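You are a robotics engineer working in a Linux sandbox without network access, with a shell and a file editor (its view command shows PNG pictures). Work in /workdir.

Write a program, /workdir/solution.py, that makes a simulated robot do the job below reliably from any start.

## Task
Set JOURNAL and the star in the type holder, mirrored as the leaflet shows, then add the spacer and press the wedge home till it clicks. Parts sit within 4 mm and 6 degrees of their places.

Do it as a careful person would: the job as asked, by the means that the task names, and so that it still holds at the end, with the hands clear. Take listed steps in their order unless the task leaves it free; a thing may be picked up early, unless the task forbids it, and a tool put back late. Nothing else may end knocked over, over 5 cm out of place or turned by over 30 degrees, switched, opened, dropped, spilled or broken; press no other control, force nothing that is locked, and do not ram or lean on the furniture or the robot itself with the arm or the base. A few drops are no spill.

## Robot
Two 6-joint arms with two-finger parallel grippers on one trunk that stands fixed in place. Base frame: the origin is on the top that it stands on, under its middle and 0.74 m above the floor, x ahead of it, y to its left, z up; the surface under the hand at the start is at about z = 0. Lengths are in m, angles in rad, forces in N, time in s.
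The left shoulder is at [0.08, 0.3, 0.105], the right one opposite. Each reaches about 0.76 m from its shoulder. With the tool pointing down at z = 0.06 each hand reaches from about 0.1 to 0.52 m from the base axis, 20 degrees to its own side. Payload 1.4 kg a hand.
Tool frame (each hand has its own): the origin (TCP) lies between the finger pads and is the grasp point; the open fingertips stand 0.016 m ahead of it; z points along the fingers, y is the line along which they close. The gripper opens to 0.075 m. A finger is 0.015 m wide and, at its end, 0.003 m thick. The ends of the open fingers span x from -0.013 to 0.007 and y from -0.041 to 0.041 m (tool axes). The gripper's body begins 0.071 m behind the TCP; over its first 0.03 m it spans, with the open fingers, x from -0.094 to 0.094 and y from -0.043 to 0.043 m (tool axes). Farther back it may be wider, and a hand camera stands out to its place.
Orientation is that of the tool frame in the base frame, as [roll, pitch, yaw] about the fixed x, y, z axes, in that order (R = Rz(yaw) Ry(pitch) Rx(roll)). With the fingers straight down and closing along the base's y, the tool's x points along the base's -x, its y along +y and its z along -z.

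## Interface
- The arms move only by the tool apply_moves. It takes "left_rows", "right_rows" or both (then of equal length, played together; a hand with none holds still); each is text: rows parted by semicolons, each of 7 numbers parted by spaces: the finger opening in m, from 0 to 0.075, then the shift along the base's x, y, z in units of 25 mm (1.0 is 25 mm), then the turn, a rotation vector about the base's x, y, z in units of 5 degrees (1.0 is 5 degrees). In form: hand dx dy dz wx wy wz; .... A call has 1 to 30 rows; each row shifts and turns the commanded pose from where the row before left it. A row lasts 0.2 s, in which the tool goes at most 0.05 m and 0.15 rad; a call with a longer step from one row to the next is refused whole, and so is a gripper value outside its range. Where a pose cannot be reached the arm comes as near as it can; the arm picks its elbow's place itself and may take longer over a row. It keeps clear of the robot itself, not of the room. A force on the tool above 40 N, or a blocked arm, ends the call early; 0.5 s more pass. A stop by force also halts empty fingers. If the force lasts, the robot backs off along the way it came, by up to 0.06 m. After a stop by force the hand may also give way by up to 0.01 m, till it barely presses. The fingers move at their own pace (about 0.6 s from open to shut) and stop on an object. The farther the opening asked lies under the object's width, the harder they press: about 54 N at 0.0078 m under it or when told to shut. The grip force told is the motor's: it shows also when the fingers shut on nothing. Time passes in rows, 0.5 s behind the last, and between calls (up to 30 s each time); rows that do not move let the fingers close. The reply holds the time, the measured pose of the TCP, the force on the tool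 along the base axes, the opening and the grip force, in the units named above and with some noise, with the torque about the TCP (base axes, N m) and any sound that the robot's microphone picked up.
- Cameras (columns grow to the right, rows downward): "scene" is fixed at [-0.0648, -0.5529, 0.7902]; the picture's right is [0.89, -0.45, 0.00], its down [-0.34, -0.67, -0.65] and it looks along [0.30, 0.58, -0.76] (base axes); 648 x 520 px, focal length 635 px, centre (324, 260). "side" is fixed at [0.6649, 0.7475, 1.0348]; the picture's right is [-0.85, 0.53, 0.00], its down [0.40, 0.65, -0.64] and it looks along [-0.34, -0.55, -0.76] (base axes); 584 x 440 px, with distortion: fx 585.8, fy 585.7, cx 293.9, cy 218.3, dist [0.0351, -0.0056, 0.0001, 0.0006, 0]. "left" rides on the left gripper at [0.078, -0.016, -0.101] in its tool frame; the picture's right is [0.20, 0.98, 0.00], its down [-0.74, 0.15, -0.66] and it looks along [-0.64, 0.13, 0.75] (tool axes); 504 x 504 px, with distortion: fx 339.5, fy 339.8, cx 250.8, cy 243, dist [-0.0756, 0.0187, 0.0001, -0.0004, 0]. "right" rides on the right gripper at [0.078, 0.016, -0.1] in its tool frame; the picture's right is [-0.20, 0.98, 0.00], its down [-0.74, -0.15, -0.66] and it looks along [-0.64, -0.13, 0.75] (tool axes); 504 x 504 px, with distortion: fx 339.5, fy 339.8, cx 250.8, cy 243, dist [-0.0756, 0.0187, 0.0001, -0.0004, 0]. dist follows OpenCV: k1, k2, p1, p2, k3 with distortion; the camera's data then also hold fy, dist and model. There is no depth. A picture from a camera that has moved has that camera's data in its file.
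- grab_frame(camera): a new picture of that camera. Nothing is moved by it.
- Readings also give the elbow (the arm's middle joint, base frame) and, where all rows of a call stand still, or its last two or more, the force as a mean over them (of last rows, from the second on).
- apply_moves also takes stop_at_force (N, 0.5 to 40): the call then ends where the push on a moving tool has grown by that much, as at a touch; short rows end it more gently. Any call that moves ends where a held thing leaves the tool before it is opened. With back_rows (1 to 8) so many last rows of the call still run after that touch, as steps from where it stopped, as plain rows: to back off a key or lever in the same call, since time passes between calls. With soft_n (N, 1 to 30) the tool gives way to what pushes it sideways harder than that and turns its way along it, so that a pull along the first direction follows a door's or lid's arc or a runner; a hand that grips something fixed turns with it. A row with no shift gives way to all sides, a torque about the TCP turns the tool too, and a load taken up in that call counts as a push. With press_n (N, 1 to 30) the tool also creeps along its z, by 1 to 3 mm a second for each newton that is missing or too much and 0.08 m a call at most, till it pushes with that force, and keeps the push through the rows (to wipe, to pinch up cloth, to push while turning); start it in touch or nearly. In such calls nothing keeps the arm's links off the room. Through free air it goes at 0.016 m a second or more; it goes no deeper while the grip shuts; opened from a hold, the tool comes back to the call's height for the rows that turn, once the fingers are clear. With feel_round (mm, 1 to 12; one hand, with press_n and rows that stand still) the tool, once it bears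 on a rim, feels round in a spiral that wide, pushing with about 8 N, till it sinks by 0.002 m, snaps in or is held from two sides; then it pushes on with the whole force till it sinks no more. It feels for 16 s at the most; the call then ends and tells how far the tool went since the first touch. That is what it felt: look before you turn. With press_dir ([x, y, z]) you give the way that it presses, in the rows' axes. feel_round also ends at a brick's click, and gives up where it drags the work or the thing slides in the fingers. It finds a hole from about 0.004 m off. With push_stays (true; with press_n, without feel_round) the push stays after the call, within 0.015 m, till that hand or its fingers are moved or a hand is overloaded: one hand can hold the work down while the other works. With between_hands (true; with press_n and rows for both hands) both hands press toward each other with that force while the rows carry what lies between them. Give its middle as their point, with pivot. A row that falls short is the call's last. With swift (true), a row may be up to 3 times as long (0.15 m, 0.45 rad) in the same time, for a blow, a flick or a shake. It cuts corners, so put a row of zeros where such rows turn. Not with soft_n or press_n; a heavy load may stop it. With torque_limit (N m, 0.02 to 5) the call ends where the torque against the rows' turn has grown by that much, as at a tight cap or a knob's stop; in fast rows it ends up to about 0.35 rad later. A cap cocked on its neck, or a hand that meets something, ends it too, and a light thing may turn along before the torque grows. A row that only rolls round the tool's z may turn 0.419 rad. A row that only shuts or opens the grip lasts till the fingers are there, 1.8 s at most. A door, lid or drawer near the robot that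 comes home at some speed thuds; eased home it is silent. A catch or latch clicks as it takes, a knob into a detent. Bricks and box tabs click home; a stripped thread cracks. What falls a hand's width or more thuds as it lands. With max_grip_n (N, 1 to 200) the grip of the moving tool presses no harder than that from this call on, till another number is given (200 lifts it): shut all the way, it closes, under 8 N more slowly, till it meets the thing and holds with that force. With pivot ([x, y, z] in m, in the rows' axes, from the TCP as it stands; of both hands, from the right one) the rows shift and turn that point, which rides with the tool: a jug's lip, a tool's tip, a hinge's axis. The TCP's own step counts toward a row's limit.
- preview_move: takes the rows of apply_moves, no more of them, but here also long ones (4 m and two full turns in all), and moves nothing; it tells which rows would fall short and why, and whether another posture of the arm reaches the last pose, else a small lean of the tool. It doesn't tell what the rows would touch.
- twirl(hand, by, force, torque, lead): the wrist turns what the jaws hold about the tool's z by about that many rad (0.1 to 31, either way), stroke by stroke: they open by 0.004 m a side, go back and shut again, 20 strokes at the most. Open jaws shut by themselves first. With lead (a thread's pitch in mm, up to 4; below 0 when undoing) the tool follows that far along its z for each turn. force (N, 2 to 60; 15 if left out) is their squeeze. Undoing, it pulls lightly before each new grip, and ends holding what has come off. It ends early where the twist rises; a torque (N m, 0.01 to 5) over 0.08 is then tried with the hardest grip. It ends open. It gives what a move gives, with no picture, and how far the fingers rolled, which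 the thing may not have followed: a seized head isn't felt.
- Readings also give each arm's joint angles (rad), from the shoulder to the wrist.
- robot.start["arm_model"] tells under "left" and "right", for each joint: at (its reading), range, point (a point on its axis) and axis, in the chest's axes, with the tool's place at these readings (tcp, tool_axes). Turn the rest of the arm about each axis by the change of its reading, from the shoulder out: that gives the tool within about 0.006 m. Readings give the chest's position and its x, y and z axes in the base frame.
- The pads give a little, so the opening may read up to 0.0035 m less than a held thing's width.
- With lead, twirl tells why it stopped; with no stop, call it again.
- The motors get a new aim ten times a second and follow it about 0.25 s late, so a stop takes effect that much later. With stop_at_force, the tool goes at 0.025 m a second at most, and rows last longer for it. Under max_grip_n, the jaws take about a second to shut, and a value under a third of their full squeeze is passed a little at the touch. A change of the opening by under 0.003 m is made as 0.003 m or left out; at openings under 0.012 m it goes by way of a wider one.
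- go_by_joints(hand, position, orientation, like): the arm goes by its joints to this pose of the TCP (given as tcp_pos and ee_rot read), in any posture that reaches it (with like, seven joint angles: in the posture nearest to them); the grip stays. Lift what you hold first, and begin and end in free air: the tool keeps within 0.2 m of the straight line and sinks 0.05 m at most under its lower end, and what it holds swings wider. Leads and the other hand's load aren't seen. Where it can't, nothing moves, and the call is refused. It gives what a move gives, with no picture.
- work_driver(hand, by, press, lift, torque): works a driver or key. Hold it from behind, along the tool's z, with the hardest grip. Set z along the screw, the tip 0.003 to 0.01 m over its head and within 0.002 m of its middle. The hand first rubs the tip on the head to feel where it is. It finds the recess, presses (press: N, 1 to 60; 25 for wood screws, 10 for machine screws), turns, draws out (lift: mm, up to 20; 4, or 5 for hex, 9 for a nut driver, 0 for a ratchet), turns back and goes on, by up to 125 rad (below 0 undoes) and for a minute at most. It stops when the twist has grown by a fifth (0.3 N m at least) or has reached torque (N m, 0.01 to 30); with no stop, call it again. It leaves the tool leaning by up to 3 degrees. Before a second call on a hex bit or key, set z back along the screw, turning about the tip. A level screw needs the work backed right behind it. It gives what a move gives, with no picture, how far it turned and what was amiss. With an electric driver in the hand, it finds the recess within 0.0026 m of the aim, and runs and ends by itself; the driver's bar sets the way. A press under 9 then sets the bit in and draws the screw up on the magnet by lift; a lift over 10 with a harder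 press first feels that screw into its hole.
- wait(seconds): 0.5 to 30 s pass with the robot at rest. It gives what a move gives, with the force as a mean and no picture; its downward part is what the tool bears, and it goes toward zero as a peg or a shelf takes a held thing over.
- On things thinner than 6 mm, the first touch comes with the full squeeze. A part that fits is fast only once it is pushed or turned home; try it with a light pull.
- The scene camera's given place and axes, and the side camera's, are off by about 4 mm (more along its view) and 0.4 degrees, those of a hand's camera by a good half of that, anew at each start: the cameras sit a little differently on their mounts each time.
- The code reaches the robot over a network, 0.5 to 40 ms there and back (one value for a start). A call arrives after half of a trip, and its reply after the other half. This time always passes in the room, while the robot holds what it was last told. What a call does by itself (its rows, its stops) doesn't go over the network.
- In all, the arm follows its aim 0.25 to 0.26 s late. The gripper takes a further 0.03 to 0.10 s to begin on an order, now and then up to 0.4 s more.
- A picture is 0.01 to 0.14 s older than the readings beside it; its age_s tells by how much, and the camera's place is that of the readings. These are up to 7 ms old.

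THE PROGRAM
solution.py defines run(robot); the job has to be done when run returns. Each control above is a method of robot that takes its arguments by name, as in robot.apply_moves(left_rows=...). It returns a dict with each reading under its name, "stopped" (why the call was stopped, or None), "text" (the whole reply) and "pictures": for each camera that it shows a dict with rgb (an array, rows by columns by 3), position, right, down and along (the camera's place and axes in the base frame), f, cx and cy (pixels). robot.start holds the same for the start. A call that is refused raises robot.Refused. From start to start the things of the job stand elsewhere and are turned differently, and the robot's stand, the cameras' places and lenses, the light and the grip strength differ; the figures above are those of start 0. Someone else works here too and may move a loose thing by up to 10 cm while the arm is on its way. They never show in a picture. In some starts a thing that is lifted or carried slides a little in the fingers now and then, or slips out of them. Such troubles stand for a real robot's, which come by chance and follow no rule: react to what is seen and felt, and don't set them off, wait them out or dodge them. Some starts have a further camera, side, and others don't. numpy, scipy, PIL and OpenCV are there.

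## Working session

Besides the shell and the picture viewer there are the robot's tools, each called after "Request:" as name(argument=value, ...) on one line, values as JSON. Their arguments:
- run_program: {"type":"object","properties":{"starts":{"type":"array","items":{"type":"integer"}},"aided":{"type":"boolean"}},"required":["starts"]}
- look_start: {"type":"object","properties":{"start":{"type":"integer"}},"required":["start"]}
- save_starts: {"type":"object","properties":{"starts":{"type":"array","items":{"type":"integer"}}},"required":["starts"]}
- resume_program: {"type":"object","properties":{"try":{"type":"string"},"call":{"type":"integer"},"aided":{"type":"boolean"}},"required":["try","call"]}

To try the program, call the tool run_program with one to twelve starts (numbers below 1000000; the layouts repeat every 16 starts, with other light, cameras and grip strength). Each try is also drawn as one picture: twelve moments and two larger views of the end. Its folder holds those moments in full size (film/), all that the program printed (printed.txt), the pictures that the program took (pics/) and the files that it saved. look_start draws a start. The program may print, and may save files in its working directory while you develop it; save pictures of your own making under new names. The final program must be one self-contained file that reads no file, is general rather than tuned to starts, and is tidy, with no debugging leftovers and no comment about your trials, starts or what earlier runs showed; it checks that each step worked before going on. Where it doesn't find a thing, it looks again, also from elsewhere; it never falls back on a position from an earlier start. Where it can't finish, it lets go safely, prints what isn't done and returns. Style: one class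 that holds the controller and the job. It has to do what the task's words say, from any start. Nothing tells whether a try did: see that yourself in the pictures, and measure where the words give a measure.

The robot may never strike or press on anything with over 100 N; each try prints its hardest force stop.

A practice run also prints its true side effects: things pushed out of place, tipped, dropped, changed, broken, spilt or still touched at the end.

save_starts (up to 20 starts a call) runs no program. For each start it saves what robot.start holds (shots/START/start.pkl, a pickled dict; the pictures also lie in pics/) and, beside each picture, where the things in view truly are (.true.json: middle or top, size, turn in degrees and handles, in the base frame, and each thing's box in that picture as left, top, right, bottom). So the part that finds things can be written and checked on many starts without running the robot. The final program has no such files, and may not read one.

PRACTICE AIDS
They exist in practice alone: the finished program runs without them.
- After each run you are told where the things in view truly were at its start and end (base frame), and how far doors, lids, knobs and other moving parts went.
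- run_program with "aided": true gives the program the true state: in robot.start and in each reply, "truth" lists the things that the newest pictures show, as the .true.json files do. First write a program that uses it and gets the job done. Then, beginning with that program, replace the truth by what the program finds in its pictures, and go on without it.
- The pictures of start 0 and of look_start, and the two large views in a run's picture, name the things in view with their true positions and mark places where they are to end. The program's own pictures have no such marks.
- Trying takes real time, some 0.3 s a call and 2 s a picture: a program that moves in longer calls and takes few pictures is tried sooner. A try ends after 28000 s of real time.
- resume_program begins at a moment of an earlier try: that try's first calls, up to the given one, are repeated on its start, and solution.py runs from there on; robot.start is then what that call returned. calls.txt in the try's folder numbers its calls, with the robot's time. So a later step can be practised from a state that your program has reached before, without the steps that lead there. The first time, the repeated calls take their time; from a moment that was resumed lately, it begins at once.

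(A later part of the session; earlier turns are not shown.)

```bash
cd /workdir && cat src/z_debug.py && cat build.py && cat tmp/off.py tmp/v.py tmp/tr.py tmp/lg.py
```

```text
import pickle, time, traceback, os
np.set_printoptions(suppress=True, precision=2, linewidth=200, legacy='1.25')
_W={15:'J',22:'O',20:'U',19:'R',21:'N',24:'A',16:'L',25:'star'}
def truth_name(t):
    n=t['name']
    return 'holder' if 'holder' in n else 'leaflet' if 'leaflet' in n else 'spacer' if 'spacer' in n else 'wedge' if 'wedge' in n else _W.get(round(t['size'][0]*1e3),n)
import builtins
_OUT=[]
def print(*a,loud=False,**k):
    t=' '.join(str(x) for x in a)
    if _OUT: _OUT[0].write(t+'\n'); _OUT[0].flush()
    if loud or not _OUT or t.startswith(('Trouble','Not done','The line','TRUTH','calls','Traceback')): builtins.print(t if not _OUT else t[:400] if not t.startswith('Traceback') else t[-700:],**k)
def mmdeg(v): return np.round(np.asarray(v)/spread(1,1,1,1,1,1),1)
class Rec:
    def __init__(s,robot): s.r=robot; s.start=robot.start; s.Refused=robot.Refused; s.log=[]; s.truth={}; s.n=0; s.note(s.start)
    def note(s,r):
        for t in r.get('truth') or []: s.truth[truth_name(t)]=t
    def __getattr__(s,k):
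        def f(**a):
            r=getattr(s.r,k)(**a); s.n+=1; s.note(r)
            s.log.append((k,a,dict(r,pictures={c:dict(p,rgb=cv2.imencode('.png',p['rgb'])[1]) for c,p in r['pictures'].items()}) if r.get('pictures') and type(s.r).__name__ not in('Fake','Replay') else r))
            if k=='preview_move':
                if 'short' in r['text']: print('   #%d'%s.n,r['text'][:400].replace('\n',' ')) if Dbg.V>1 or ';' in str(a) else 0
            elif k!='grab_frame':
                ex=[l for l in r['text'].split('\n') if not l.startswith(('left_','right_','chest','time')) and 'allow a turn' not in l]
                if ex or r.get('stopped'): print('   #%d'%s.n,k,r.get('stopped'),ex)
            return r
        return f
class Dbg(Typesetter):
    V=1; DRAW=False; RESUME=None; AFTER=None
    def upgrade(s):
        if not hasattr(s,'ghosts'): s.ghosts=collections.defaultdict(list)
        if not hasattr(s,'taken'): s.taken=[]
        if 'leaflet' not in s.slots:
            n=len(s.state); s.slots['leaflet']=np.arange(n,n+6); s.state=np.r_[s.state,np.zeros(6)]; s.covariance=np.pad(s.covariance,(0,6))
            if s.leaflet is not None: s.put('leaflet','table',s.leaflet,spread(12,12,.05,.02,.02,1.5))
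        for h,a in s.arms.items():
            if not hasattr(a,'failed'): a.failed=[]; a.barred=[]
            if a.parked is None and 'leaflet' in s.things: a.parked=s.folded(h,s.outward(h))
    def keep(s):
        if type(s.robot.r).__name__=='Replay': return
        os.makedirs('ck',exist_ok=True); d={k:v for k,v in vars(s).items() if k not in('robot','models','last')}; d['hints']=[SimpleNamespace(colour=h.colour,spot=h.spot) for h in s.hints]; d['reply']={k:v for k,v in s.reply.items() if k!='pictures'}
        pickle.dump(d,open('ck/%d.pkl'%s.robot.n,'wb'))
    def attempt(s,task,*a):
        s.keep(); t=s.robot.n; s.say('-- begin',task) if s.V>1 else 0; ok=super().attempt(task,s.guard,*a)
        if s.V>0: s.say('-- end',task,'from',t)
        return ok
    def guard(s,step,*a):
        try: step(*a)
        except ValueError: print(traceback.format_exc()); raise
    def press(s,hand):
        s.pressing=True
        try: super().press(hand)
        finally: s.pressing=False; s.say('PRESSED',s.clicked)
    pressing=False
    def send(s,hand,*a,**k):
        super().send(hand,*a,**k)
        if s.pressing: s.say('   push',(s.locate('holder')[:3,:3].T@s.reply[hand+'_force']).round(1),s.off('wedge'),(s.robot.truth.get('wedge') or {}).get('tilt'),(s.robot.truth.get('wedge') or {}).get('centre'))
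    def say(s,*a): print('#%d t%.0f'%(s.robot.n,s.reply.get('time',0)),*a)
    def fit(s,view,name,guess,cov):
        f=super().fit(view,name,guess,cov); s.last=f
        if f is not None and s.DRAW: s.draw(view,name,f)
        return f
    def draw(s,view,name,f):
        if not hasattr(view,'canvas'): view.canvas=cv2.resize(np.uint8(255*(view.image/view.image.max())**.7),None,fx=2,fy=2,interpolation=cv2.INTER_CUBIC); view.n=s.robot.n
        for q in project(view.picture,carry(f.pose,s.models[name].points)): cv2.circle(view.canvas,np.int32(((q+.5)*2-.5)*8),7,(0,0,255) if name!='holder' else (255,0,0),-1,cv2.LINE_AA,3)
        os.makedirs('ov',exist_ok=True); cv2.imwrite('ov/%03d.jpg'%view.n,view.canvas[:800,:,::-1])
    def track(s,view,name,*a):
        r=super().track(view,name,*a)
        if name=='leaflet' and r: s.say('  leaflet',round(s.last.score,2),round(s.last.share,2),s.vs(name))
        if r is False or (r is None and s.V>0 and name!='leaflet'): s.say('  track',name,r,s.last and (round(s.last.score,2),round(s.last.share,2)))
        return r
    def fuse(s,view,name,fit,*a):
        e=s.expect(view.hand,name)[0]; d=difference(fit.pose,e); rng=length(fit.measured[:3,3])/length(e[:3,3])-1
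        o=super().fuse(view,name,fit,*a)
        s.stats.append((s.robot.n,name,s.things[name].parent if name in s.things else '',fit.score,o,rng,length(e[:3,3])))
        if s.V>1 or o>30 or a: s.say('  fuse',view.hand[0],name,'sc %.2f odd %.0f'%(fit.score,o),mmdeg(d),'range %.1f%%'%(rng*100))
        return o
    def identify(s,view,spot):
        n=super().identify(view,spot)
        if s.V>0: s.say(' identify',spot[:2].round(3).tolist(),n,s.vs(n) if n else '')
        return n
    def examine(s,colour,spot):
        s.say(' examine',colour,spot[:2].round(3).tolist()); super().examine(colour,spot)
    def decide(s,ex,view,lead):
        r=super().decide(ex,view,lead); ex=sorted(ex,key=lambda e:-e[0]); n=ex[0][1]
        s.say('  decide',r,[(e[1],round(e[0],2),round(e[3],2)) for e in ex[:4]],(s.vs(n),s.things[n].parent) if r else '')
        return r
    def seen_in_line(s,view,name):
        r=super().seen_in_line(view,name)
        if not r or s.V>1: s.say('  seen',name,r,'vote %.2f'%face_vote(view,name,s.locate(name)))
        return r
    def vs(s,n):
        t=s.robot.truth.get(n)
        if not t: return ''
        M=s.locate(n); M=M@shift(y={'holder':.059,'leaflet':.0965}.get(n,0))
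        return 'vs truth %s %.0f tilt %.0f/%.0f'%(((M[:3,3]-t['centre'])*1e3).round(),(np.arctan2(M[1,0],M[0,0])/DEG-t['yaw']+180)%360-180,np.arccos(M[2,2].clip(-1,1))/DEG,t.get('tilt',0))
    def survey(s):
        super().survey(); s.say('survey done; outward',[round(s.outward(h)/DEG) for h in HANDS],s.vs('holder'),'|',s.vs('leaflet'))
    def plan(s,name,aside=False):
        t0=time.time(); n0=s.robot.n; r=super().plan(name,aside)
        if r is None: s.say('plan',name,'NONE'); return
        h,g,par,pl=r; T=s.locate(name)@g; U=s.locate(par)@pl@g
        ln=lambda T:np.arcsin(-T[2,0])/DEG
        if s.V>0 or par=='table': s.say('plan',name,h,par,'lean %.0f -> %.0f'%(ln(T),ln(U)),'DIAG'*int(np.abs(g[:3,1]).max()<.99),'tip',(carry(g,FINGERTIP)*1e3).round(1),'camside %.1f'%(inverse(s.locate('holder'))@U)[0,0],(pl[:2,3].round(2) if par=='table' else ''),'%.1fs'%(time.time()-t0),s.robot.n-n0)
        return h,g,par,pl
    def look_in_hand(s,name,hand):
        v=super().look_in_hand(name,hand); st=mmdeg(s.state[s.slots[name]])
        if s.V>1 or np.abs(st).max()>2: s.say('  in hand',name,st,'w',s.reply[hand+'_grip_width'],s.reply[hand+'_finger_force'])
        return v
    def off(s,name):
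        R=s.relative(name,'holder'); return mmdeg(min((difference(R,place_of(name)@t) for t in twins_of(name)),key=lambda d:length(d[3:])))
    def look_at_line(s,view,*a):
        super().look_at_line(view,*a)
        for name in s.on(view.hand):
            if s.V>0: s.say('  held',name,s.off(name),'F',s.reply[view.hand+'_force'])
    def settle(s,hand,tool,tol,tries=3):
        n=s.robot.n; super().settle(hand,tool,tol,tries)
        if s.V>1: s.say('  settle',s.robot.n-n,'miss %.2f'%(s.miss(hand,tool)*1e3))
    def insert(s,name,hand,place):
        super().insert(name,hand,place)
        if name not in s.things: return
        if s.V>0 or np.abs(s.off(name)).max()>2.5: s.say('SET',name,s.off(name))
def report(tr):
    if 'holder' not in tr: return
    t=tr['holder']; H=pose(turn(2,t['yaw']*DEG),np.array(t['centre'])*[1,1,0])@shift(y=-.059)
    print('TRUTH',' | '.join('%s %s y%.0f t%d'%(n,((carry(inverse(H),tr[n]['centre'])-place_of(n)[:3,3])*1e3).round().astype(int).tolist(),(tr[n]['yaw']-t['yaw']+180)%360-180,tr[n]['tilt']) for n in SIZES if n in tr))
def run(robot):
    if type(robot).__name__!='Replay': _OUT[:]=[open('v.txt','w')]
    rec=Rec(robot); t0=time.time(); Dbg.stats=[]
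    if Dbg.RESUME:
        ru,rec.n=Dbg.RESUME; rec.start=pickle.load(open('/workdir/runs/%s/start.pkl'%ru,'rb')); d=Dbg(rec); vars(d).update(pickle.load(open('/workdir/runs/%s/ck/%d.pkl'%(ru,rec.n),'rb'))); d.upgrade()
    else: d=Dbg(rec)
    if type(robot).__name__!='Replay': pickle.dump(dict(rec.start),open('start.pkl','wb'))
    try:
        d.work(); d.keep()
        if Dbg.AFTER: Dbg.AFTER(d)
    except Exception: print(traceback.format_exc())
    if type(robot).__name__=='Replay': return d
    rec.grab_frame(camera='scene'); report(rec.truth); print('calls',rec.n,'real %.0f'%(time.time()-t0),'sim %.0f'%d.reply['time'],'MB %d'%(__import__('resource').getrusage(0).ru_maxrss/1e3))
    pickle.dump((dict(rec.start),[(k,a,dict(r)) for k,a,r in rec.log],Dbg.stats),open('log.pkl','wb'))
import sys,glob
sys.path.insert(0,'/workdir/tmp')
s=''.join(open(f).read() for f in sorted(glob.glob('/workdir/src/[a-y]_*.py')))
if '@GLYPHS@' in s:
    import glyphs_mm; s=s.replace('@GLYPHS@',glyphs_mm.text())
open('/workdir/sol.py','w').write(s)
if len(sys.argv)>1:
    if sys.argv[1]!='final': s+='\n\n'+open('/workdir/src/z_debug.py').read()+'\n'+' \n'.join(sys.argv[2:])+'\n'
    open('/workdir/solution.py','w').write(s)
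import sys,pickle,glob; sys.path.insert(0,'/workdir')
import replay,numpy as np
G=replay.load(); globals().update(G); Dbg.stats=[]
class Fake:
    class Refused(Exception): pass
    def grab_frame(s,camera): return s.r
def restore(run,n):
    R=replay.Replay(run); f=Fake(); f.start=R.start; s=Dbg(Rec(f)); d=glob.glob(f'/workdir/runs/{run}*')[0]
    n=max(k for k in [int(p.split('/')[-1][:-4]) for p in glob.glob(d+'/ck/*.pkl')] if k<=n)
    vars(s).update(pickle.load(open(d+'/ck/%d.pkl'%n,'rb'))); s.upgrade(); s.fake=f; s.log=R.log; s.at=n; return s
def views(s,upto):
    for i in range(s.at,upto):
        k,a,r=s.log[i]; s.at=i+1; s.robot.note(r)
        if k=='apply_moves':
            s.reply=r
            for h in HANDS:
                if h+'_rows' in a: s.note_tool(h,read_tool(r,h))
        if k=='grab_frame':
            for p in r['pictures'].values():
                if p['rgb'].ndim<3: p['rgb']=cv2.imdecode(p['rgb'],1)
            s.fake.r=r; s.robot.n=i; v=s.snap(a['camera']); v.n=i+1; yield v
def show(ims,cols,f='/workdir/tmp/m.png'):
    ims=list(ims); ims+=[0*ims[0]]*(-len(ims)%cols); cv2.imwrite(f,np.vstack([np.hstack(ims[k:k+cols]) for k in range(0,len(ims),cols)])[...,::-1])
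# v.py run n1 n2 ... : montage of the grab_frame pictures with these call numbers
import sys,pickle,glob,cv2,numpy as np
run=sys.argv[1]; st,log,_=pickle.load(open(glob.glob(f'/workdir/runs/{run}*')[0]+'/log.pkl','rb'))
opt=dict(a.split('=') for a in sys.argv[2:] if '=' in a); ns=[]
for a in sys.argv[2:]:
    if '=' in a: continue
    if '-' in a: lo,hi=map(int,a.split('-')); ns+=[i+1 for i in range(lo-1,min(hi,len(log))) if log[i][0]=='grab_frame']
    else: ns.append(int(a))
ims=[]; S=int(opt.get('s',400))
for n in ns:
    k,a,r=log[n-1]
    if k!='grab_frame': print(n,k); continue
    im=cv2.imdecode(r['pictures'][a['camera']]['rgb'],1)
    if 'crop' in opt: x0,y0,x1,y1=map(int,opt['crop'].split(',')); im=im[y0:y1,x0:x1]
    im=np.uint8(255*(im/np.percentile(im,99.7)).clip(0,1)**.8); im=cv2.resize(im,(S,S*im.shape[0]//im.shape[1]),interpolation=cv2.INTER_AREA if S<im.shape[1] else cv2.INTER_CUBIC)
    c=np.zeros((S if 'crop' not in opt else im.shape[0],S,3),np.uint8); c[:im.shape[0]]=im; cv2.putText(c,'%d %s'%(n,a['camera']),(4,16),0,.5,(255,255,0),1); ims.append(c)
cols=int(opt.get('c',3)); ims+=[0*ims[0]]*(-len(ims)%cols)
cv2.imwrite('/workdir/tmp/m.png',np.vstack([np.hstack(ims[k:k+cols]) for k in range(0,len(ims),cols)])[...,::-1])
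exec(open('/workdir/tmp/off.py').read())
st,log,_=pickle.load(open(glob.glob(f'/workdir/runs/{sys.argv[1]}*')[0]+'/log.pkl','rb')); tr={}; last=None
names=sys.argv[4:]
for i,(k,a,r) in enumerate(log[:int(sys.argv[3])]):
    new={truth_name(t):t for t in r.get('truth') or []}; tr.update(new)
    if i+1>=int(sys.argv[2]) and new and 'holder' in tr:
        t=tr['holder']; H=pose(turn(2,t['yaw']*DEG),np.array(t['centre'])*[1,1,0])@shift(y=-.059)
        x=' | '.join('%s %s y%.1f t%s'%(n,((carry(inverse(H),tr[n]['centre'])-place_of(n)[:3,3])*1e3).round(1).tolist(),(tr[n]['yaw']-t['yaw']+180)%360-180,tr[n]['tilt']) for n in names if n in new)+' H %s %s'%(t['centre'],t['yaw'])
        if x!=last: print(i+1,x)
        last=x
if len(sys.argv)<5: print(tr['wedge'])
import sys,pickle,glob,numpy as np
st,log,_=pickle.load(open(glob.glob(f'/workdir/runs/{sys.argv[1]}*')[0]+'/log.pkl','rb'))
for i in range(int(sys.argv[2])-1,int(sys.argv[3])):
    k,a,r=log[i]
    if k=='apply_moves':
        h='left' if 'left_rows' in a else 'right'; rows=np.array([x.split() for x in a[h+'_rows'].split(';')],float)
        print(i+1,h[0],len(rows),'cmd',(rows[:,1:4].sum(0)*25).round(1),a.get('press_n',''),'pos',(np.array(r[h+'_tcp_pos'])*1e3).round(1),'rot',np.degrees(r[h+'_ee_rot']).round(0),'F',r[h+'_force'],'w',r[h+'_grip_width'],r.get('heard') or '')
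    elif k=='grab_frame': print(i+1,'pic')
```

```bash
cd /workdir && ls runs/031_start21 && wc -l runs/031_start21/v.txt && cut -c1-200 runs/031_start21/v.txt | grep -n -E "^--|Trouble|plan|examine|decide" | head -120
```

```text
calls.txt
ck
film
film.png
log.pkl
pics
printed.txt
solution.py
start.pkl
v.txt
210 runs/031_start21/v.txt
3:#38 t42  examine brass [0.246, 0.277]
5:#43 t53  examine brass [0.268, 0.22]
8:#46 t54  examine brass [0.275, -0.151]
10:#51 t62  examine brass [0.2, -0.19]
12:#54 t64  examine brass [0.264, -0.361]
14:#57 t66  examine brass [0.191, 0.011]
17:#60 t70  examine brass [0.174, 0.091]
21:#63 t72  examine grey [0.383, -0.283]
22:#69 t80   decide True [('spacer', 0.82, 0.77), ('spacer', 0.77, 0.77)] ('vs truth [-0. -5. -1.] 1 tilt 180/0', 'table')
24:#69 t80  examine red [0.253, -0.244]
25:#75 t88   decide True [('wedge', 0.82, 0.77), ('wedge', 0.81, 0.76), ('wedge', 0.77, 0.77), ('wedge', 0.77, 0.77)] ('vs truth [ 0. -2.  0.] -2 tilt 90/90', 'table')
27:#85 t88 plan J right holder lean 30 -> 30  tip [2.2 0.  4.2] camside -0.9  3.2s 10
29:Trouble (set J): it slipped out
31:#98 t105  examine brass [0.428, -0.069]
34:#104 t108   decide False [('J', 0.76, 0.42), ('J', 0.75, 0.7), ('J', 0.74, 0.69), ('J', 0.71, 0.41)] 
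36:#107 t111   decide False [('J', 0.8, 0.75), ('J', 0.8, 0.75), ('J', 0.79, 0.41), ('J', 0.75, 0.75)] 
38:#112 t124   decide True [('J', 1.05, 0.75), ('J', 1.0, 0.75), ('J', 0.84, 0.55), ('J', 0.79, 0.55)] ('vs truth [-0. -3. -1.] -37 tilt 90/90', 'table')
40:#776 t124 plan J right table lean 0 -> -0  tip [1. 4. 0.] camside -0.7 [0.27 0.08] 110.5s 664
43:Trouble (set J): it isn't where it was
45:#781 t155  examine brass [0.404, -0.099]
48:#787 t162   decide False [('J', 0.83, 0.67), ('J', 0.83, 0.67), ('J', 0.79, 0.59), ('J', 0.78, 0.68)] 
50:#792 t175   decide True [('J', 1.07, 0.68), ('J', 1.02, 0.68), ('J', 0.84, 0.7), ('J', 0.79, 0.7)] ('vs truth [ 0. -1. -1.] 26 tilt 90/90', 'table')
52:#1074 t175 plan J right table lean 0 -> -0  tip [ 1. -4.  0.] camside -0.7 [ 0.36 -0.43] 45.7s 282
54:#1099 t224  examine brass [0.359, -0.431]
57:#1105 t230   decide True [('J', 0.98, 0.69), ('J', 0.93, 0.69), ('J', 0.86, 0.69), ('J', 0.86, 0.7)] ('vs truth [-0. -5. -1.] -24 tilt 90/90', 'table')
59:#1132 t230 plan J right holder lean -39 -> 51  tip [-0.2  0.   5.3] camside -0.6  7.3s 27
61:Trouble (set J): it slipped out
63:#1151 t256  examine brass [0.411, -0.363]
66:#1157 t259   decide False [('J', 0.74, 0.69), ('J', 0.74, 0.69), ('J', 0.67, 0.67), ('J', 0.67, 0.67)] 
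68:#1160 t266   decide False [('J', 0.8, 0.75), ('J', 0.8, 0.75), ('J', 0.74, 0.74), ('J', 0.74, 0.74)] 
70:#1163 t269   decide False [('J', 0.81, 0.76), ('J', 0.8, 0.75), ('J', 0.76, 0.76), ('J', 0.76, 0.76)] 
72:#1166 t274   decide True [('J', 0.81, 0.76), ('J', 0.81, 0.76), ('J', 0.76, 0.76), ('J', 0.76, 0.76)] ('vs truth [-3. -7. -1.] -180 tilt 180/180', 'table')
74:#1644 t274 plan J right table lean -0 -> 0  tip [0. 4. 1.] camside -0.9 [ 0.18 -0.1 ] 60.4s 478
76:#1662 t318  examine brass [0.178, -0.099]
79:#1668 t324   decide False [('J', 0.79, 0.74), ('J', 0.79, 0.74), ('J', 0.75, 0.75), ('J', 0.74, 0.74)] 
82:#1671 t328   decide False [('J', 0.81, 0.76), ('J', 0.81, 0.76), ('J', 0.76, 0.76), ('J', 0.76, 0.76)] 
85:#1674 t332   decide False [('J', 0.82, 0.77), ('J', 0.82, 0.77), ('J', 0.77, 0.77), ('J', 0.77, 0.77)] 
88:#1681 t350   decide True [('J', 0.84, 0.79), ('J', 0.84, 0.79), ('J', 0.79, 0.79), ('J', 0.79, 0.79)] ('vs truth [-1.  1. -0.] -1 tilt 180/180', 'table')
90:#1881 t350 plan J left table lean 53 -> -38  tip [ 0.8  0.  -0.6] camside -0.5 [0.27 0.08] 40.6s 200
94:Trouble (set J): it isn't where it was
96:#1884 t368  examine brass [0.178, -0.1]
98:#1887 t371  examine brass [0.124, -0.134]
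101:#1895 t384   decide False [('J', 0.89, 0.84), ('J', 0.89, 0.84), ('J', 0.73, 0.73), ('J', 0.73, 0.73)] 
103:#1898 t388   decide False [('J', 0.89, 0.84), ('J', 0.89, 0.84), ('J', 0.83, 0.83), ('J', 0.83, 0.83)] 
105:#1901 t392   decide False [('J', 0.88, 0.83), ('J', 0.88, 0.83), ('J', 0.84, 0.84), ('J', 0.83, 0.83)] 
107:#1904 t401   decide True [('J', 0.88, 0.83), ('J', 0.87, 0.82), ('J', 0.83, 0.83), ('J', 0.83, 0.83)] ('vs truth [-3.  3. -1.] 0 tilt 180/180', 'table')
109:#1925 t401 plan J right table lean 0 -> 0  tip [ 0. -4.  1.] camside -1.0 [ 0.12 -0.07] 13.3s 21
111:#1944 t428  examine brass [0.118, -0.069]
114:#1950 t434   decide False [('J', 0.88, 0.83), ('J', 0.87, 0.82), ('J', 0.82, 0.82), ('J', 0.82, 0.82)] 
116:#1956 t450   decide False [('J', 0.85, 0.8), ('J', 0.85, 0.8), ('J', 0.8, 0.8), ('J', 0.79, 0.79)] 
118:#1959 t453   decide False [('J', 0.85, 0.8), ('J', 0.85, 0.8), ('J', 0.8, 0.8), ('J', 0.8, 0.8)] 
120:#1965 t467   decide True [('J', 0.84, 0.79), ('J', 0.84, 0.79), ('J', 0.79, 0.79), ('J', 0.78, 0.78)] ('vs truth [-2.  4. -1.] 0 tilt 180/180', 'table')
122:#2369 t467 plan J right table lean 53 -> -38  tip [-0.8  0.  -0.6] camside -0.5 [ 0.36 -0.43] 69.7s 404
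124:#2391 t514  examine brass [0.36, -0.429]
127:#2397 t521   decide False [('J', 0.84, 0.7), ('J', 0.84, 0.7), ('J', 0.82, 0.61), ('J', 0.79, 0.69)] 
129:#2400 t528   decide True [('J', 1.04, 0.69), ('J', 0.99, 0.69), ('J', 0.86, 0.7), ('J', 0.8, 0.69)] ('vs truth [-3. -5. -1.] 37 tilt 90/90', 'table')
131:#2420 t528 plan J right holder lean -39 -> 51  tip [-0.2  0.   5.3] camside -0.6  9.5s 20
141:Trouble (set J): the right hand came down on something
143:#2461 t577 plan J NONE
144:Trouble (set J): no grasp brings it to the holder
147:Trouble (put the part down): the right arm finds no free way
150:Trouble (put the part down): the right arm finds no free way
153:Trouble (put the part down): the right arm finds no free way
156:Trouble (put the part down): the right arm finds no free way
158:#2465 t577 plan J NONE
159:Trouble (set J): no grasp brings it to the holder
161:#2465 t577 plan J NONE
162:Trouble (set J): no grasp brings it to the holder
165:Trouble (put the part down): the right arm finds no free way
168:Trouble (put the part down): the right arm finds no free way
171:Trouble (put the part down): the right arm finds no free way
174:Trouble (put the part down): the right arm finds no free way
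176:#2469 t577 plan J NONE
177:Trouble (set J): no grasp brings it to the holder
179:#2469 t577 plan J NONE
180:Trouble (set J): no grasp brings it to the holder
183:Trouble (put the part down): the right arm finds no free way
186:Trouble (put the part down): the right arm finds no free way
189:Trouble (put the part down): the right arm finds no free way
192:Trouble (put the part down): the right arm finds no free way
195:Trouble (put the part down): the right arm finds no free way
198:Trouble (put the part down): the right arm finds no free way
201:Trouble (put the part down): the right arm finds no free way
204:Trouble (put the part down): the right arm finds no free way
```

```bash
cd /workdir && sed -n 128,160p runs/031_start21/v.txt | cut -c1-250; tail -5 runs/031_start21/v.txt | cut -c1-300; python3 tmp/lg.py 031_start21 2421 2462 | cut -c1-200; python3 tmp/tr.py 031_start21 2420 2470 J
```

```text
#2400 t528  identify [0.35, -0.443] None 
#2400 t528   decide True [('J', 1.04, 0.69), ('J', 0.99, 0.69), ('J', 0.86, 0.7), ('J', 0.8, 0.69)] ('vs truth [-3. -5. -1.] 37 tilt 90/90', 'table')
#2400 t528 -- end find J from 2391
#2420 t528 plan J right holder lean -39 -> 51  tip [-0.2  0.   5.3] camside -0.6  9.5s 20
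#2444 t562   held J [-8.7 -1.4 49.4 -0.5  0.6 -0.4] F [-0.1, -1.2, -0.6]
#2447 t565   held J [-5.2 -0.3 24.8 -0.2  0.3  0.1] F [0.0, 0.4, -0.3]
#2449 t566   held J [-4.4 -0.6 25.4 -0.4  0.2 -0.2] F [0.7, 0.1, -1.1]
#2452 t569   held J [-3.1 -1.5 12.6  0.1 -0.3 -0.4] F [-0.2, -0.2, -0.8]
#2455 t571   held J [-5.7 -0.3 10.  -0.   0.5  0.2] F [-0.2, -0.3, -0.7]
#2457 t572   held J [-3.6  0.4 11.1 -0.   0.2 -0.1] F [0.3, -0.6, -1.0]
#2459 t574   track J False (0.54, 1.0)
#2459 t574   in hand J [ 1.2 -0.3  0.3  1.8 11.6 -0.6] w 0.0244 42.0
#2459 t574   held J [-3.1 -0.1  4.6  0.  12.  -0.2] F [0.3, 1.3, 0.1]
Trouble (set J): the right hand came down on something
#2461 t577 -- end set J from 2400
#2461 t577 plan J NONE
Trouble (set J): no grasp brings it to the holder
#2461 t577 -- end set J from 2461
   #2462 right hand would fall short: row 15, 16, 17, 18, 19, 20, 21, 22, 23, 24, 25, 26, 27, 28, 29, 30 (row 15: the arm would meet the robot's body; short by 0.005 m and 0.0 rad; no clear posture reaches the last pose from here; it does with the to
Trouble (put the part down): the right arm finds no free way
#2462 t577 -- end put the part down from 2461
   #2463 right hand would fall short: row 22, 23, 24, 25, 26, 27, 28, 29, 30 (row 22: the arm would meet the robot's body; short by 0.018 m and 0.035 rad; no clear posture reaches the last pose from here; it does with the tool turned by [-0.087, 0.50
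Trouble (put the part down): the right arm finds no free way
#2463 t577 -- end put the part down from 2462
   #2464 right hand would fall short: row 22, 23, 24, 25, 26, 27, 28, 29, 30 (row 22: the arm would meet the robot's body; short by 0.004 m and 0.017 rad; no clear posture reaches the last pose from here; it does with the tool turned by [-0.087, 0.52
Trouble (put the part down): the right arm finds no free way
#2464 t577 -- end put the part down from 2463
   #2465 right hand would fall short: row 11, 12, 13, 22, 23, 24, 25, 26, 27, 28, 29, 30 (row 11: the arm would meet the robot's body; short by 0.006 m and 0.017 rad; no clear posture reaches the last pose from here; it does with the tool turned by [
Trouble (put the part down): the right arm finds no free way
#2465 t577 -- end put the part down from 2464
#2465 t577 plan J NONE
Trouble (set J): no grasp brings it to the holder
#2465 t577 -- end set J from 2465
#2479 t602 -- end draw the left hand back from 2477
#2482 t609 -- end draw the right hand back from 2479
Not done: set J; set O; set U; set R; set N; set A; set L; set star; set spacer; set wedge
TRUTH J [-478, -391, 98] y-82 t37 | O [-303, -299, -14] y-25 t0 | U [-262, 172, -14] y-175 t0 | R [-202, -94, -14] y-166 t0 | N [-114, 335, -14] y-139 t0 | A [-201, 89, -14] y-102 t0 | L [-54, 272, -14] y36 t0 | star [-205, 245, -14] y-115 t0 | spacer [-22, -244, -14] y87 t0 | wedge [-127, -184, -21
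calls 2483 real 829 sim 609 MB 486
2422 r 29 cmd [21.  23.3 -9.8]  pos [ 353.5 -445.7   69.4] rot [-178.  -39.   56.] F [-0.7, 0.5, 0.4] w 0.0426 
2423 pic
2424 r 5 cmd [ -0.4   1.8 -32.6]  pos [ 354.3 -446.8   38.4] rot [-178.  -39.   56.] F [0.1, 0.5, -0.4] w 0.0426 
2425 r 3 cmd [-1.   2.4  0.7]  pos [ 352.9 -444.3   37.7] rot [-177.  -39.   56.] F [0.1, -0.5, -0.1] w 0.0426 
2426 pic
2427 r 4 cmd [  0.8   1.7 -20.8]  pos [ 354.2 -441.4   20. ] rot [-177.  -39.   57.] F [-0.6, -0.5, 1.6] w 0.0426 
2428 r 3 cmd [ 1.2 -1.9 -0.3]  pos [ 354.3 -441.6   20.2] rot [-177.  -39.   57.] F [-1.2, 1.7, 1.3] w 0.0424 
2429 r 3 cmd [ 0.1 -0.9 -1.3]  pos [ 354.3 -442.2   20.5] rot [-177.  -39.   57.] F [-2.5, 0.6, 3.5] w 0.0424 
2430 pic
2431 r 3 cmd [-0.9 -1.  -2.6]  pos [ 354.1 -442.7   20.4] rot [-177.  -39.   57.] F [-1.0, 1.0, 4.1] w 0.0424 
2432 r 3 cmd [-0.2 -1.1 -1.7]  pos [ 353.9 -443.2   20.2] rot [-177.  -39.   57.] F [-1.2, 1.2, 4.9] w 0.0424 
2433 r 3 cmd [-0.3 -0.9 -1.5]  pos [ 354.4 -443.4   20.1] rot [-177.  -39.   57.] F [-1.1, 1.6, 6.2] w 0.0424 
2434 pic
2435 r 3 cmd [ 0.2 -1.9 -1.2]  pos [ 354.1 -443.8   19.9] rot [-177.  -39.   57.] F [-2.4, 3.2, 5.9] w 0.0424 
2436 r 3 cmd [ 0.3 -0.5 -1.2]  pos [ 354.4 -443.8   19.8] rot [-177.  -39.   57.] F [-1.4, 2.7, 5.4] w 0.0424 
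2437 r 3 cmd [-0.3 -0.2 -1.3]  pos [ 354.3 -443.9   19.3] rot [-177.  -39.   57.] F [-1.9, 3.4, 6.3] w 0.0424 
2438 pic
2439 r 2 cmd [0. 0. 0.]  pos [ 356.7 -446.1   18.1] rot [-178.  -38.   58.] F [-1.7, 1.7, 5.1] w 0.0244 
2440 r 7 cmd [ 3.  -2.7 51.1]  pos [ 357.3 -452.6   51.5] rot [-178.  -36.   58.] F [-0.4, 0.6, -1.7] w 0.0244 
2441 pic
2443 r 25 cmd [127.7 452.   43.2]  pos [482.8  -1.6  96.7] rot [ 175.   50. -177.] F [-0.1, -1.2, -0.6] w 0.0244 
2444 pic
2445 r 4 cmd [  3.4  -0.  -24.7]  pos [ 4.861e+02 -1.000e-01  7.430e+01] rot [ 175.   50. -177.] F [0.2, 0.1, -0.6] w 0.0244 
2446 r 3 cmd [ 2.1 -1.1  2.3]  pos [487.3  -1.6  72.2] rot [ 174.   50. -178.] F [0.0, 0.4, -0.3] w 0.0244 
2447 pic
2448 r 3 cmd [1.2 0.1 3.8]  pos [488.1  -2.1  72.9] rot [ 174.   50. -178.] F [0.7, 0.1, -1.1] w 0.0244 
2449 pic
2450 r 4 cmd [ -0.6  -0.4 -19.2]  pos [488.7  -2.1  60.7] rot [ 173.   50. -179.] F [0.2, 0.5, -0.2] w 0.0244 
2451 r 3 cmd [-0.7  1.  -1.4]  pos [488.3  -1.4  59.6] rot [ 173.   51. -179.] F [-0.2, -0.2, -0.8] w 0.0244 
2452 pic
2453 r 3 cmd [-1.   2.2  0.1]  pos [487.7   0.8  59.3] rot [ 173.   51. -178.] F [-1.3, 0.0, -0.8] w 0.0244 
2454 r 3 cmd [-1.3  0.4 -0.4]  pos [485.6  -0.7  57.1] rot [ 173.   50. -178.] F [-0.2, -0.3, -0.7] w 0.0244 
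2455 pic
2456 r 3 cmd [1.8 0.8 2.4]  pos [487.3   0.7  58.5] rot [ 173.   50. -178.] F [0.3, -0.6, -1.0] w 0.0244 
2457 pic
2458 r 5 cmd [ -1.4  -1.2 -12.6]  pos [4.879e+02 3.000e-01 5.150e+01] rot [ 173.   51. -179.] F [0.3, 1.3, 0.1] w 0.0244 
2459 pic
2460 r 6 cmd [-0.7 -0.7 -0.8]  pos [486.4   5.4  66.4] rot [169.  63. 180.] F [-2.9, -3.2, 11.6] w 0.0244 
2461 r 4 cmd [  0.3  -5.5 -19.3]  pos [486.9   4.2  66.8] rot [168.  63. 179.] F [-5.7, -5.7, 19.2] w 0.0244 
2420 J [-200.4, -399.0, -17.5] y-127.0 t90 H [0.408, 0.044, 0.012] 8.0
2439 J [-197.6, -400.4, -17.5] y-49.0 t90 H [0.408, 0.044, 0.012] 8.0
2440 J [-198.7, -408.4, 13.5] y-128.0 t88 H [0.408, 0.044, 0.012] 8.0
2443 J [-11.1, -0.5, 50.5] y0.0 t2 H [0.408, 0.044, 0.012] 8.0
2445 J [-7.8, 2.1, 28.5] y1.0 t2 H [0.408, 0.044, 0.012] 8.0
2446 J [-7.0, -0.1, 26.5] y1.0 t1 H [0.408, 0.044, 0.012] 8.0
2448 J [-6.0, -0.2, 26.5] y1.0 t1 H [0.408, 0.044, 0.012] 8.0
2450 J [-6.0, -0.2, 15.5] y1.0 t1 H [0.408, 0.044, 0.012] 8.0
2451 J [-5.2, -1.3, 14.5] y1.0 t1 H [0.408, 0.044, 0.012] 8.0
2453 J [-4.9, 0.6, 13.5] y1.0 t1 H [0.408, 0.044, 0.012] 8.0
2454 J [-8.0, 0.1, 11.5] y1.0 t1 H [0.408, 0.044, 0.012] 8.0
2456 J [-5.9, 0.8, 12.5] y1.0 t1 H [0.408, 0.044, 0.012] 8.0
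2458 J [-4.9, 0.6, 6.5] y1.0 t1 H [0.408, 0.044, 0.012] 8.0
2460 J [-2.1, 6.3, 24.5] y3.0 t12 H [0.408, 0.044, 0.012] 8.0
2461 J [-2.1, 6.3, 26.5] y3.0 t12 H [0.408, 0.044, 0.012] 8.0
2470 J [-2.1, 6.3, 26.5] y3.0 t13 H [0.408, 0.044, 0.012] 8.0
```

View /workdir/runs/031_start21/film.png

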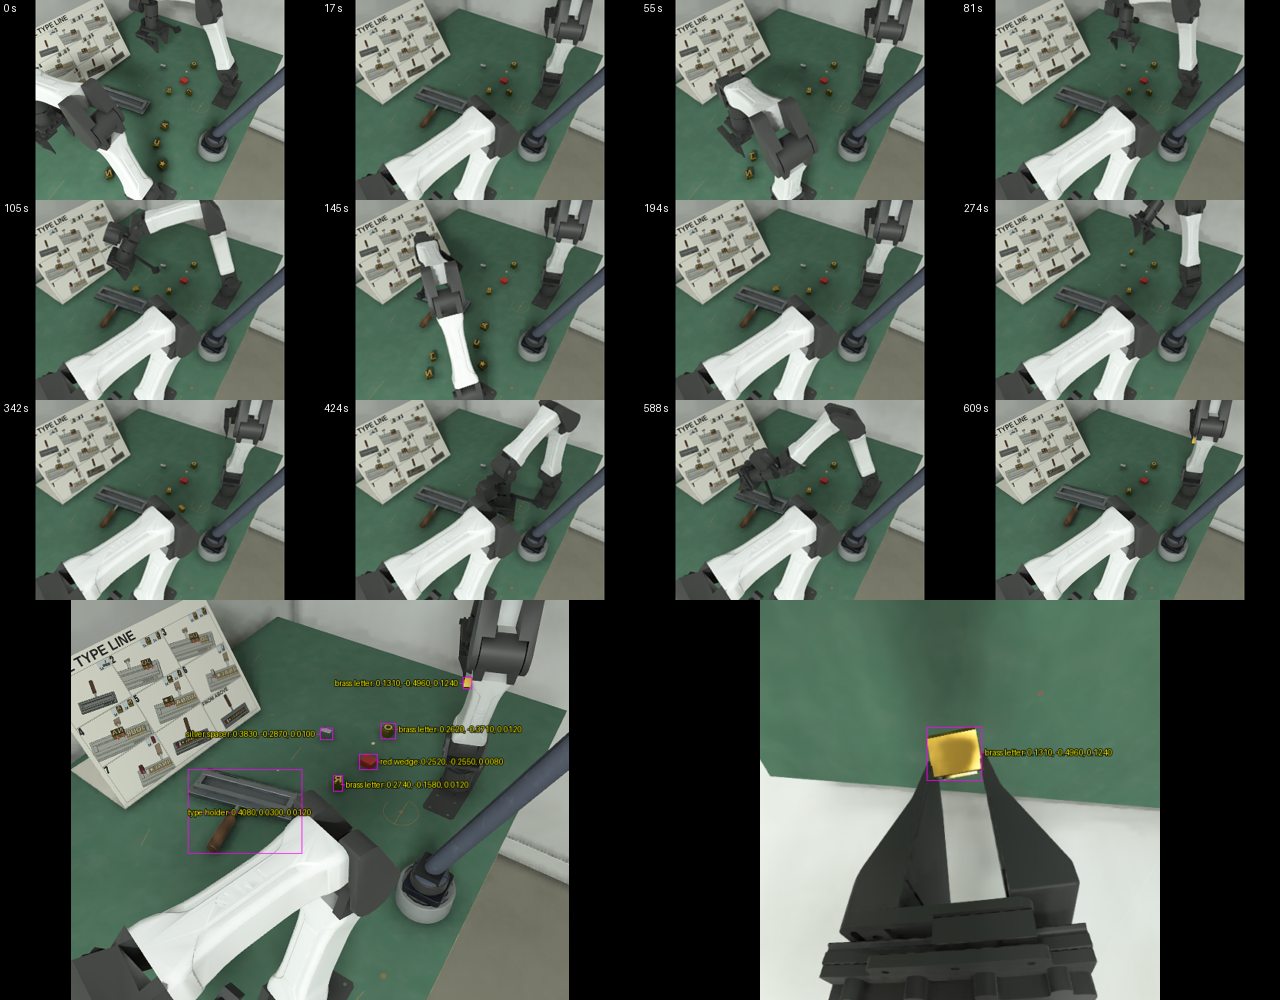

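```bash
cd /workdir && python3 tmp/v.py 031_start21 2441 2444 2457 2459 s=500 c=4 crop=130,60,400,330
```

```text
(no output)
```

View /workdir/tmp/m.png

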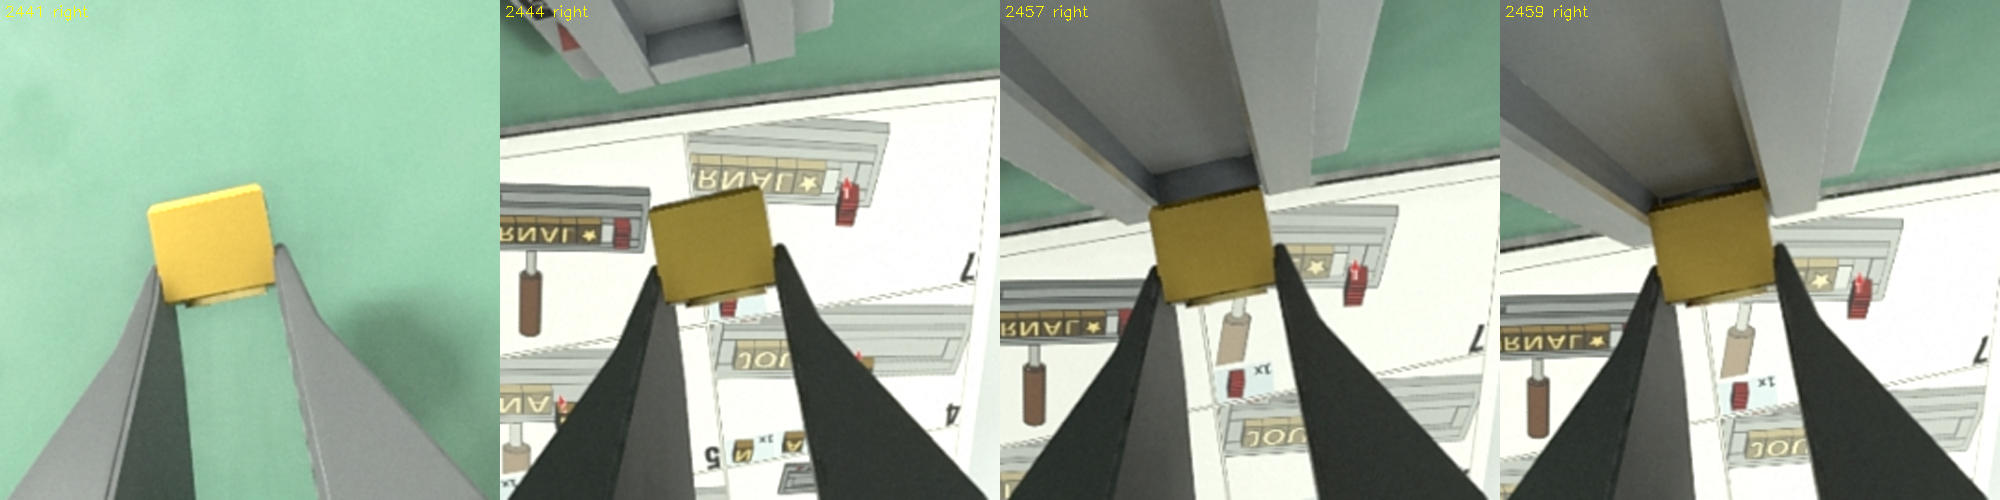

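```bash
cd /workdir && cut -c1-190 runs/031_start27/v.txt | grep -v -E "held|^#[0-9]+ t[0-9]+ -- end set" | head -120
```

```text
#30 t27   fuse l holder sc 0.70 odd 194 [-19.6   3.7  16.9   0.4   1.    0.5] range 5.5%
#38 t43 survey done; outward [10, 70] vs truth [  4.  27. -12.] 3 tilt 0/0 | vs truth [   3.   -1. -133.] 0 tilt 0/0
#38 t43 -- end survey the table from 0
#38 t43  examine brass [0.379, 0.123]
#43 t50  identify [0.374, 0.124] N vs truth [ 4.  2. -0.] -176 tilt 0/0
#43 t50  examine brass [0.352, 0.005]
#46 t52  identify [0.351, -0.004] U vs truth [ 5.  2. -1.] 3 tilt 0/0
#46 t52  examine brass [0.428, -0.095]
#49 t54   track holder None None
#49 t54  identify [0.424, -0.107] A vs truth [ 6.  1. -1.] 2 tilt 0/0
#49 t54  examine brass [0.158, -0.1]
#52 t57  identify [0.156, -0.164] L vs truth [ 9. -2. -0.] 1 tilt 0/0
#52 t57  identify [0.154, -0.105] star vs truth [ 7. -2. -0.] 2 tilt 0/0
#52 t57  examine brass [0.075, -0.449]
#57 t63  identify [0.086, -0.448] O vs truth [25. 13. -0.] -179 tilt 0/0
#57 t63  examine brass [0.102, -0.547]
#60 t65  identify [0.12, -0.55] R vs truth [29. 12. -0.] 1 tilt 0/0
#60 t65  examine brass [0.089, -0.562]
#63 t66  examine brass [0.445, -0.644]
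#66 t70  identify [0.478, -0.606] J vs truth [31. 35. -0.] 1 tilt 0/0
#66 t70 -- end find J from 38
#66 t70  examine grey [0.24, -0.132]
#74 t83   track holder False (0.5, 0.96)
#74 t83   decide True [('spacer', 0.86, 0.81), ('spacer', 0.79, 0.79)] ('vs truth [ 6. -2. -1.] -178 tilt 180/0', 'table')
#74 t83 -- end find spacer from 66
#74 t83  examine red [0.264, -0.529]
#79 t90   track holder None (0.69, 0.05)
#82 t95   decide True [('wedge', 0.87, 0.82), ('wedge', 0.87, 0.82), ('wedge', 0.83, 0.83), ('wedge', 0.82, 0.82)] ('vs truth [23. 24.  0.] -127 tilt 90/90', 'table')
#82 t95 -- end find wedge from 74
#162 t95 plan J right table lean 22 -> 22  tip [ 0.   3.3 -2.5] camside -0.5 [ 0.18 -0.01] 17.0s 80
#189 t131  identify [0.334, 0.021] None 
#204 t138 plan J right holder lean -0 -> 0  tip [-4.  0.  1.] camside -1.0  2.8s 10
#242 t176 SET J [ 0.3 -0.   0.   0.   0.   0. ]
#252 t176 plan O right holder lean -7 -> -8  tip [-0.3  0.   2.5] camside 1.0  2.8s 10
#270 t200   in hand O [ 0.   0.   0.3 -0.  -2.3  0.2] w 0.0248 45.5
#273 t203   in hand O [ 0.   0.   0.4 -0.  -3.1  0.2] w 0.0248 45.4
#275 t205   in hand O [ 0.1 -0.   0.5  0.  -3.2  0.2] w 0.0248 46.1
#278 t207   in hand O [ 0.  -0.   0.5  0.  -3.2  0.2] w 0.0248 45.6
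#282 t211 SET O [0.1 0.  0.  0.  0.  0. ]
#292 t211 plan U right holder lean -0 -> -0  tip [0. 0. 1.] camside 1.0  2.4s 10
#295 t218   track U False (0.18, 1.0)
#295 t218   track U False (0.19, 1.0)
#295 t218  identify [0.414, -0.072] None 
#295 t218   fuse r U sc 0.76 odd 80 [ -4.3 -19.5 -18.4   0.2  -1.1   1.3] range -5.3%
#295 t218  identify [0.337, 0.015] U vs truth [-8. 21. -0.] 2 tilt 0/0
Trouble (set U): it isn't where it was
#305 t218 plan U right holder lean -8 -> -8  tip [-0.3  0.   2.5] camside 1.0  3.1s 10
#308 t221  identify [0.413, -0.072] None 
#338 t250 SET U [0.8 0.  0.  0.  0.  0. ]
#348 t250 plan R right holder lean -0 -> -0  tip [0. 0. 1.] camside 1.0  1.9s 10
#384 t283 SET R [-0.7  0.   0.   0.   0.   0. ]
#687 t283 plan N left table lean 0 -> -0  tip [ 0.  4. -1.] camside 0.4 [0.15 0.02] 41.8s 303
#732 t331 plan N right holder lean 30 -> 30  tip [-2.5  0.   4.3] camside -0.9  5.1s 21
#737 t342   track N False (0.08, 1.0)
#737 t342   track N False (0.24, 1.0)
#737 t342   fuse r N sc 0.74 odd 69 [15.7  5.2 18.2  0.1  0.5  0.8] range 8.9%
#737 t342  identify [0.125, 0.022] N vs truth [-12.   9.  -0.] -178 tilt 0/0
Trouble (set N): it isn't where it was
#747 t342 plan N right holder lean 23 -> 22  tip [6.8 0.  1.8] camside 0.9  3.3s 10
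#790 t381 SET N [-0.7  0.   0.   0.   0.   0. ]
#800 t381 plan A right holder lean 7 -> 8  tip [-4.3  0.   2. ] camside -1.0  2.4s 10
#803 t386   track A False (0.14, 1.0)
#803 t386   track A False (0.14, 1.0)
#803 t386   fuse r A sc 0.82 odd 89 [ 25.1  -9.8 -10.7   0.3  -0.3  -0.1] range -2.4%
#803 t386  identify [0.418, -0.085] A vs truth [-4. 26. -0.] 2 tilt 0/0
Trouble (set A): it isn't where it was
#813 t386 plan A right holder lean 15 -> 15  tip [-4.8  0.   2.3] camside -1.0  2.2s 10
#830 t403   track N None None
#842 t413 SET A [ 0.5  0.  -0.   0.   0.   0. ]
#852 t413 plan L right holder lean -7 -> -8  tip [-0.1  0.   1. ] camside 1.0  3.1s 10
#855 t420   track L False (0.2, 1.0)
#855 t420   track L False (0.21, 1.0)
#855 t420   fuse r star sc 0.69 odd 50 [17.5 -1.4 -0.9  0.7 -0.1  0.5] range 2.3%
#855 t420  identify [0.139, -0.093] star vs truth [-3.  9. -1.] 2 tilt 0/0
#855 t420   fuse r L sc 0.67 odd 43 [17.1 -1.  -1.1  0.3 -0.5 -0.3] range 0.2%
#855 t420  identify [0.144, -0.152] L vs truth [-0.  9. -1.] 2 tilt 0/0
Trouble (set L): it isn't where it was
#865 t420 plan L right holder lean -0 -> -0  tip [-4.  0.  1.] camside 1.0  2.6s 10
#892 t444 SET L [ 0.5  0.  -0.   0.   0.   0. ]
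#902 t444 plan star right holder lean -0 -> -0  tip [0. 0. 1.] camside 1.0  4.7s 10
#930 t470 SET star [0.6 0.  0.  0.  0.  0. ]
#940 t470 plan spacer right holder lean -0 -> -0  tip [ 4.   0.  -3.5] camside 1.0  4.3s 10
#943 t476   track spacer False (0.1, 1.0)
#943 t476   track spacer False (0.04, 1.0)
Trouble (set spacer): it isn't where it was
#943 t476  examine grey [0.242, -0.137]
#951 t487   track holder False (0.3, 0.8)
#951 t487   decide True [('spacer', 0.71, 0.66), ('spacer', 0.66, 0.66)] ('vs truth [10.  1. -1.] 3 tilt 180/0', 'table')
#951 t487 -- end find spacer from 943
#956 t495   track star None None
#956 t495   seen N False vote -0.01
#956 t495   track A None None
#956 t495   seen A None vote -0.70
#956 t495   track L None None
#956 t495   seen L None vote -0.57
#956 t495   track star None None
#956 t495   seen star None vote -0.57
#959 t497 -- end check J from 951
#969 t497 plan spacer right holder lean 7 -> 7  tip [-3.6  0.  -3. ] camside 1.0  5.3s 10
#972 t502   track spacer False (0.12, 1.0)
#996 t524   track J None None
#996 t524   seen J None vote -0.57
#996 t524   track O None None
#996 t524   seen O None vote -0.58
#996 t524   track U None None
#996 t524   seen U None vote -0.59
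#996 t524   track R None None
#996 t524   seen R None vote -0.60
#996 t524   track N None None
#996 t524   seen N None vote -0.60
#996 t524   seen A False vote -0.25
#999 t526 SET spacer [ 1.8 -0.2  0.   0.  -0.  -0.1]
#1019 t526 plan wedge right holder lean 53 -> -38  tip [1.5 0.  2. ] camside 0.8  9.9s 20
#1022 t536   track wedge False (0.39, 1.0)
#1041 t556    push [-2.2  1.1  7.4] [ 0.7 -0.1 -0.3  0.1  0.1 -0.1] 1 [0.306, -0.264, 0.03]
#1042 t557    push [-1.6  0.3 11.2] [ 0.7 -0.4 -0.9  0.2  0.4  0.1] 1 [0.306, -0.264, 0.03]
#1043 t558    push [-0.5  0.1 15.1] [ 0.2 -0.9 -1.6  0.1  0.5 -0. ] 1 [0.306, -0.264, 0.03]
   #1044 apply_moves None ['heard: snap']
#1044 t560    push [-3.5 -0.3 18.7] [-0.5 -1.2 -2.6 -0.1  0.8 -0.1] 1 [0.306, -0.263, 0.029]
#1045 t562    push [ 0.1  0.3 -1. ] [ 1.7  0.3  0.2  0.2 -0.2  0.5] 0 [0.306, -0.263, 0.029]
```

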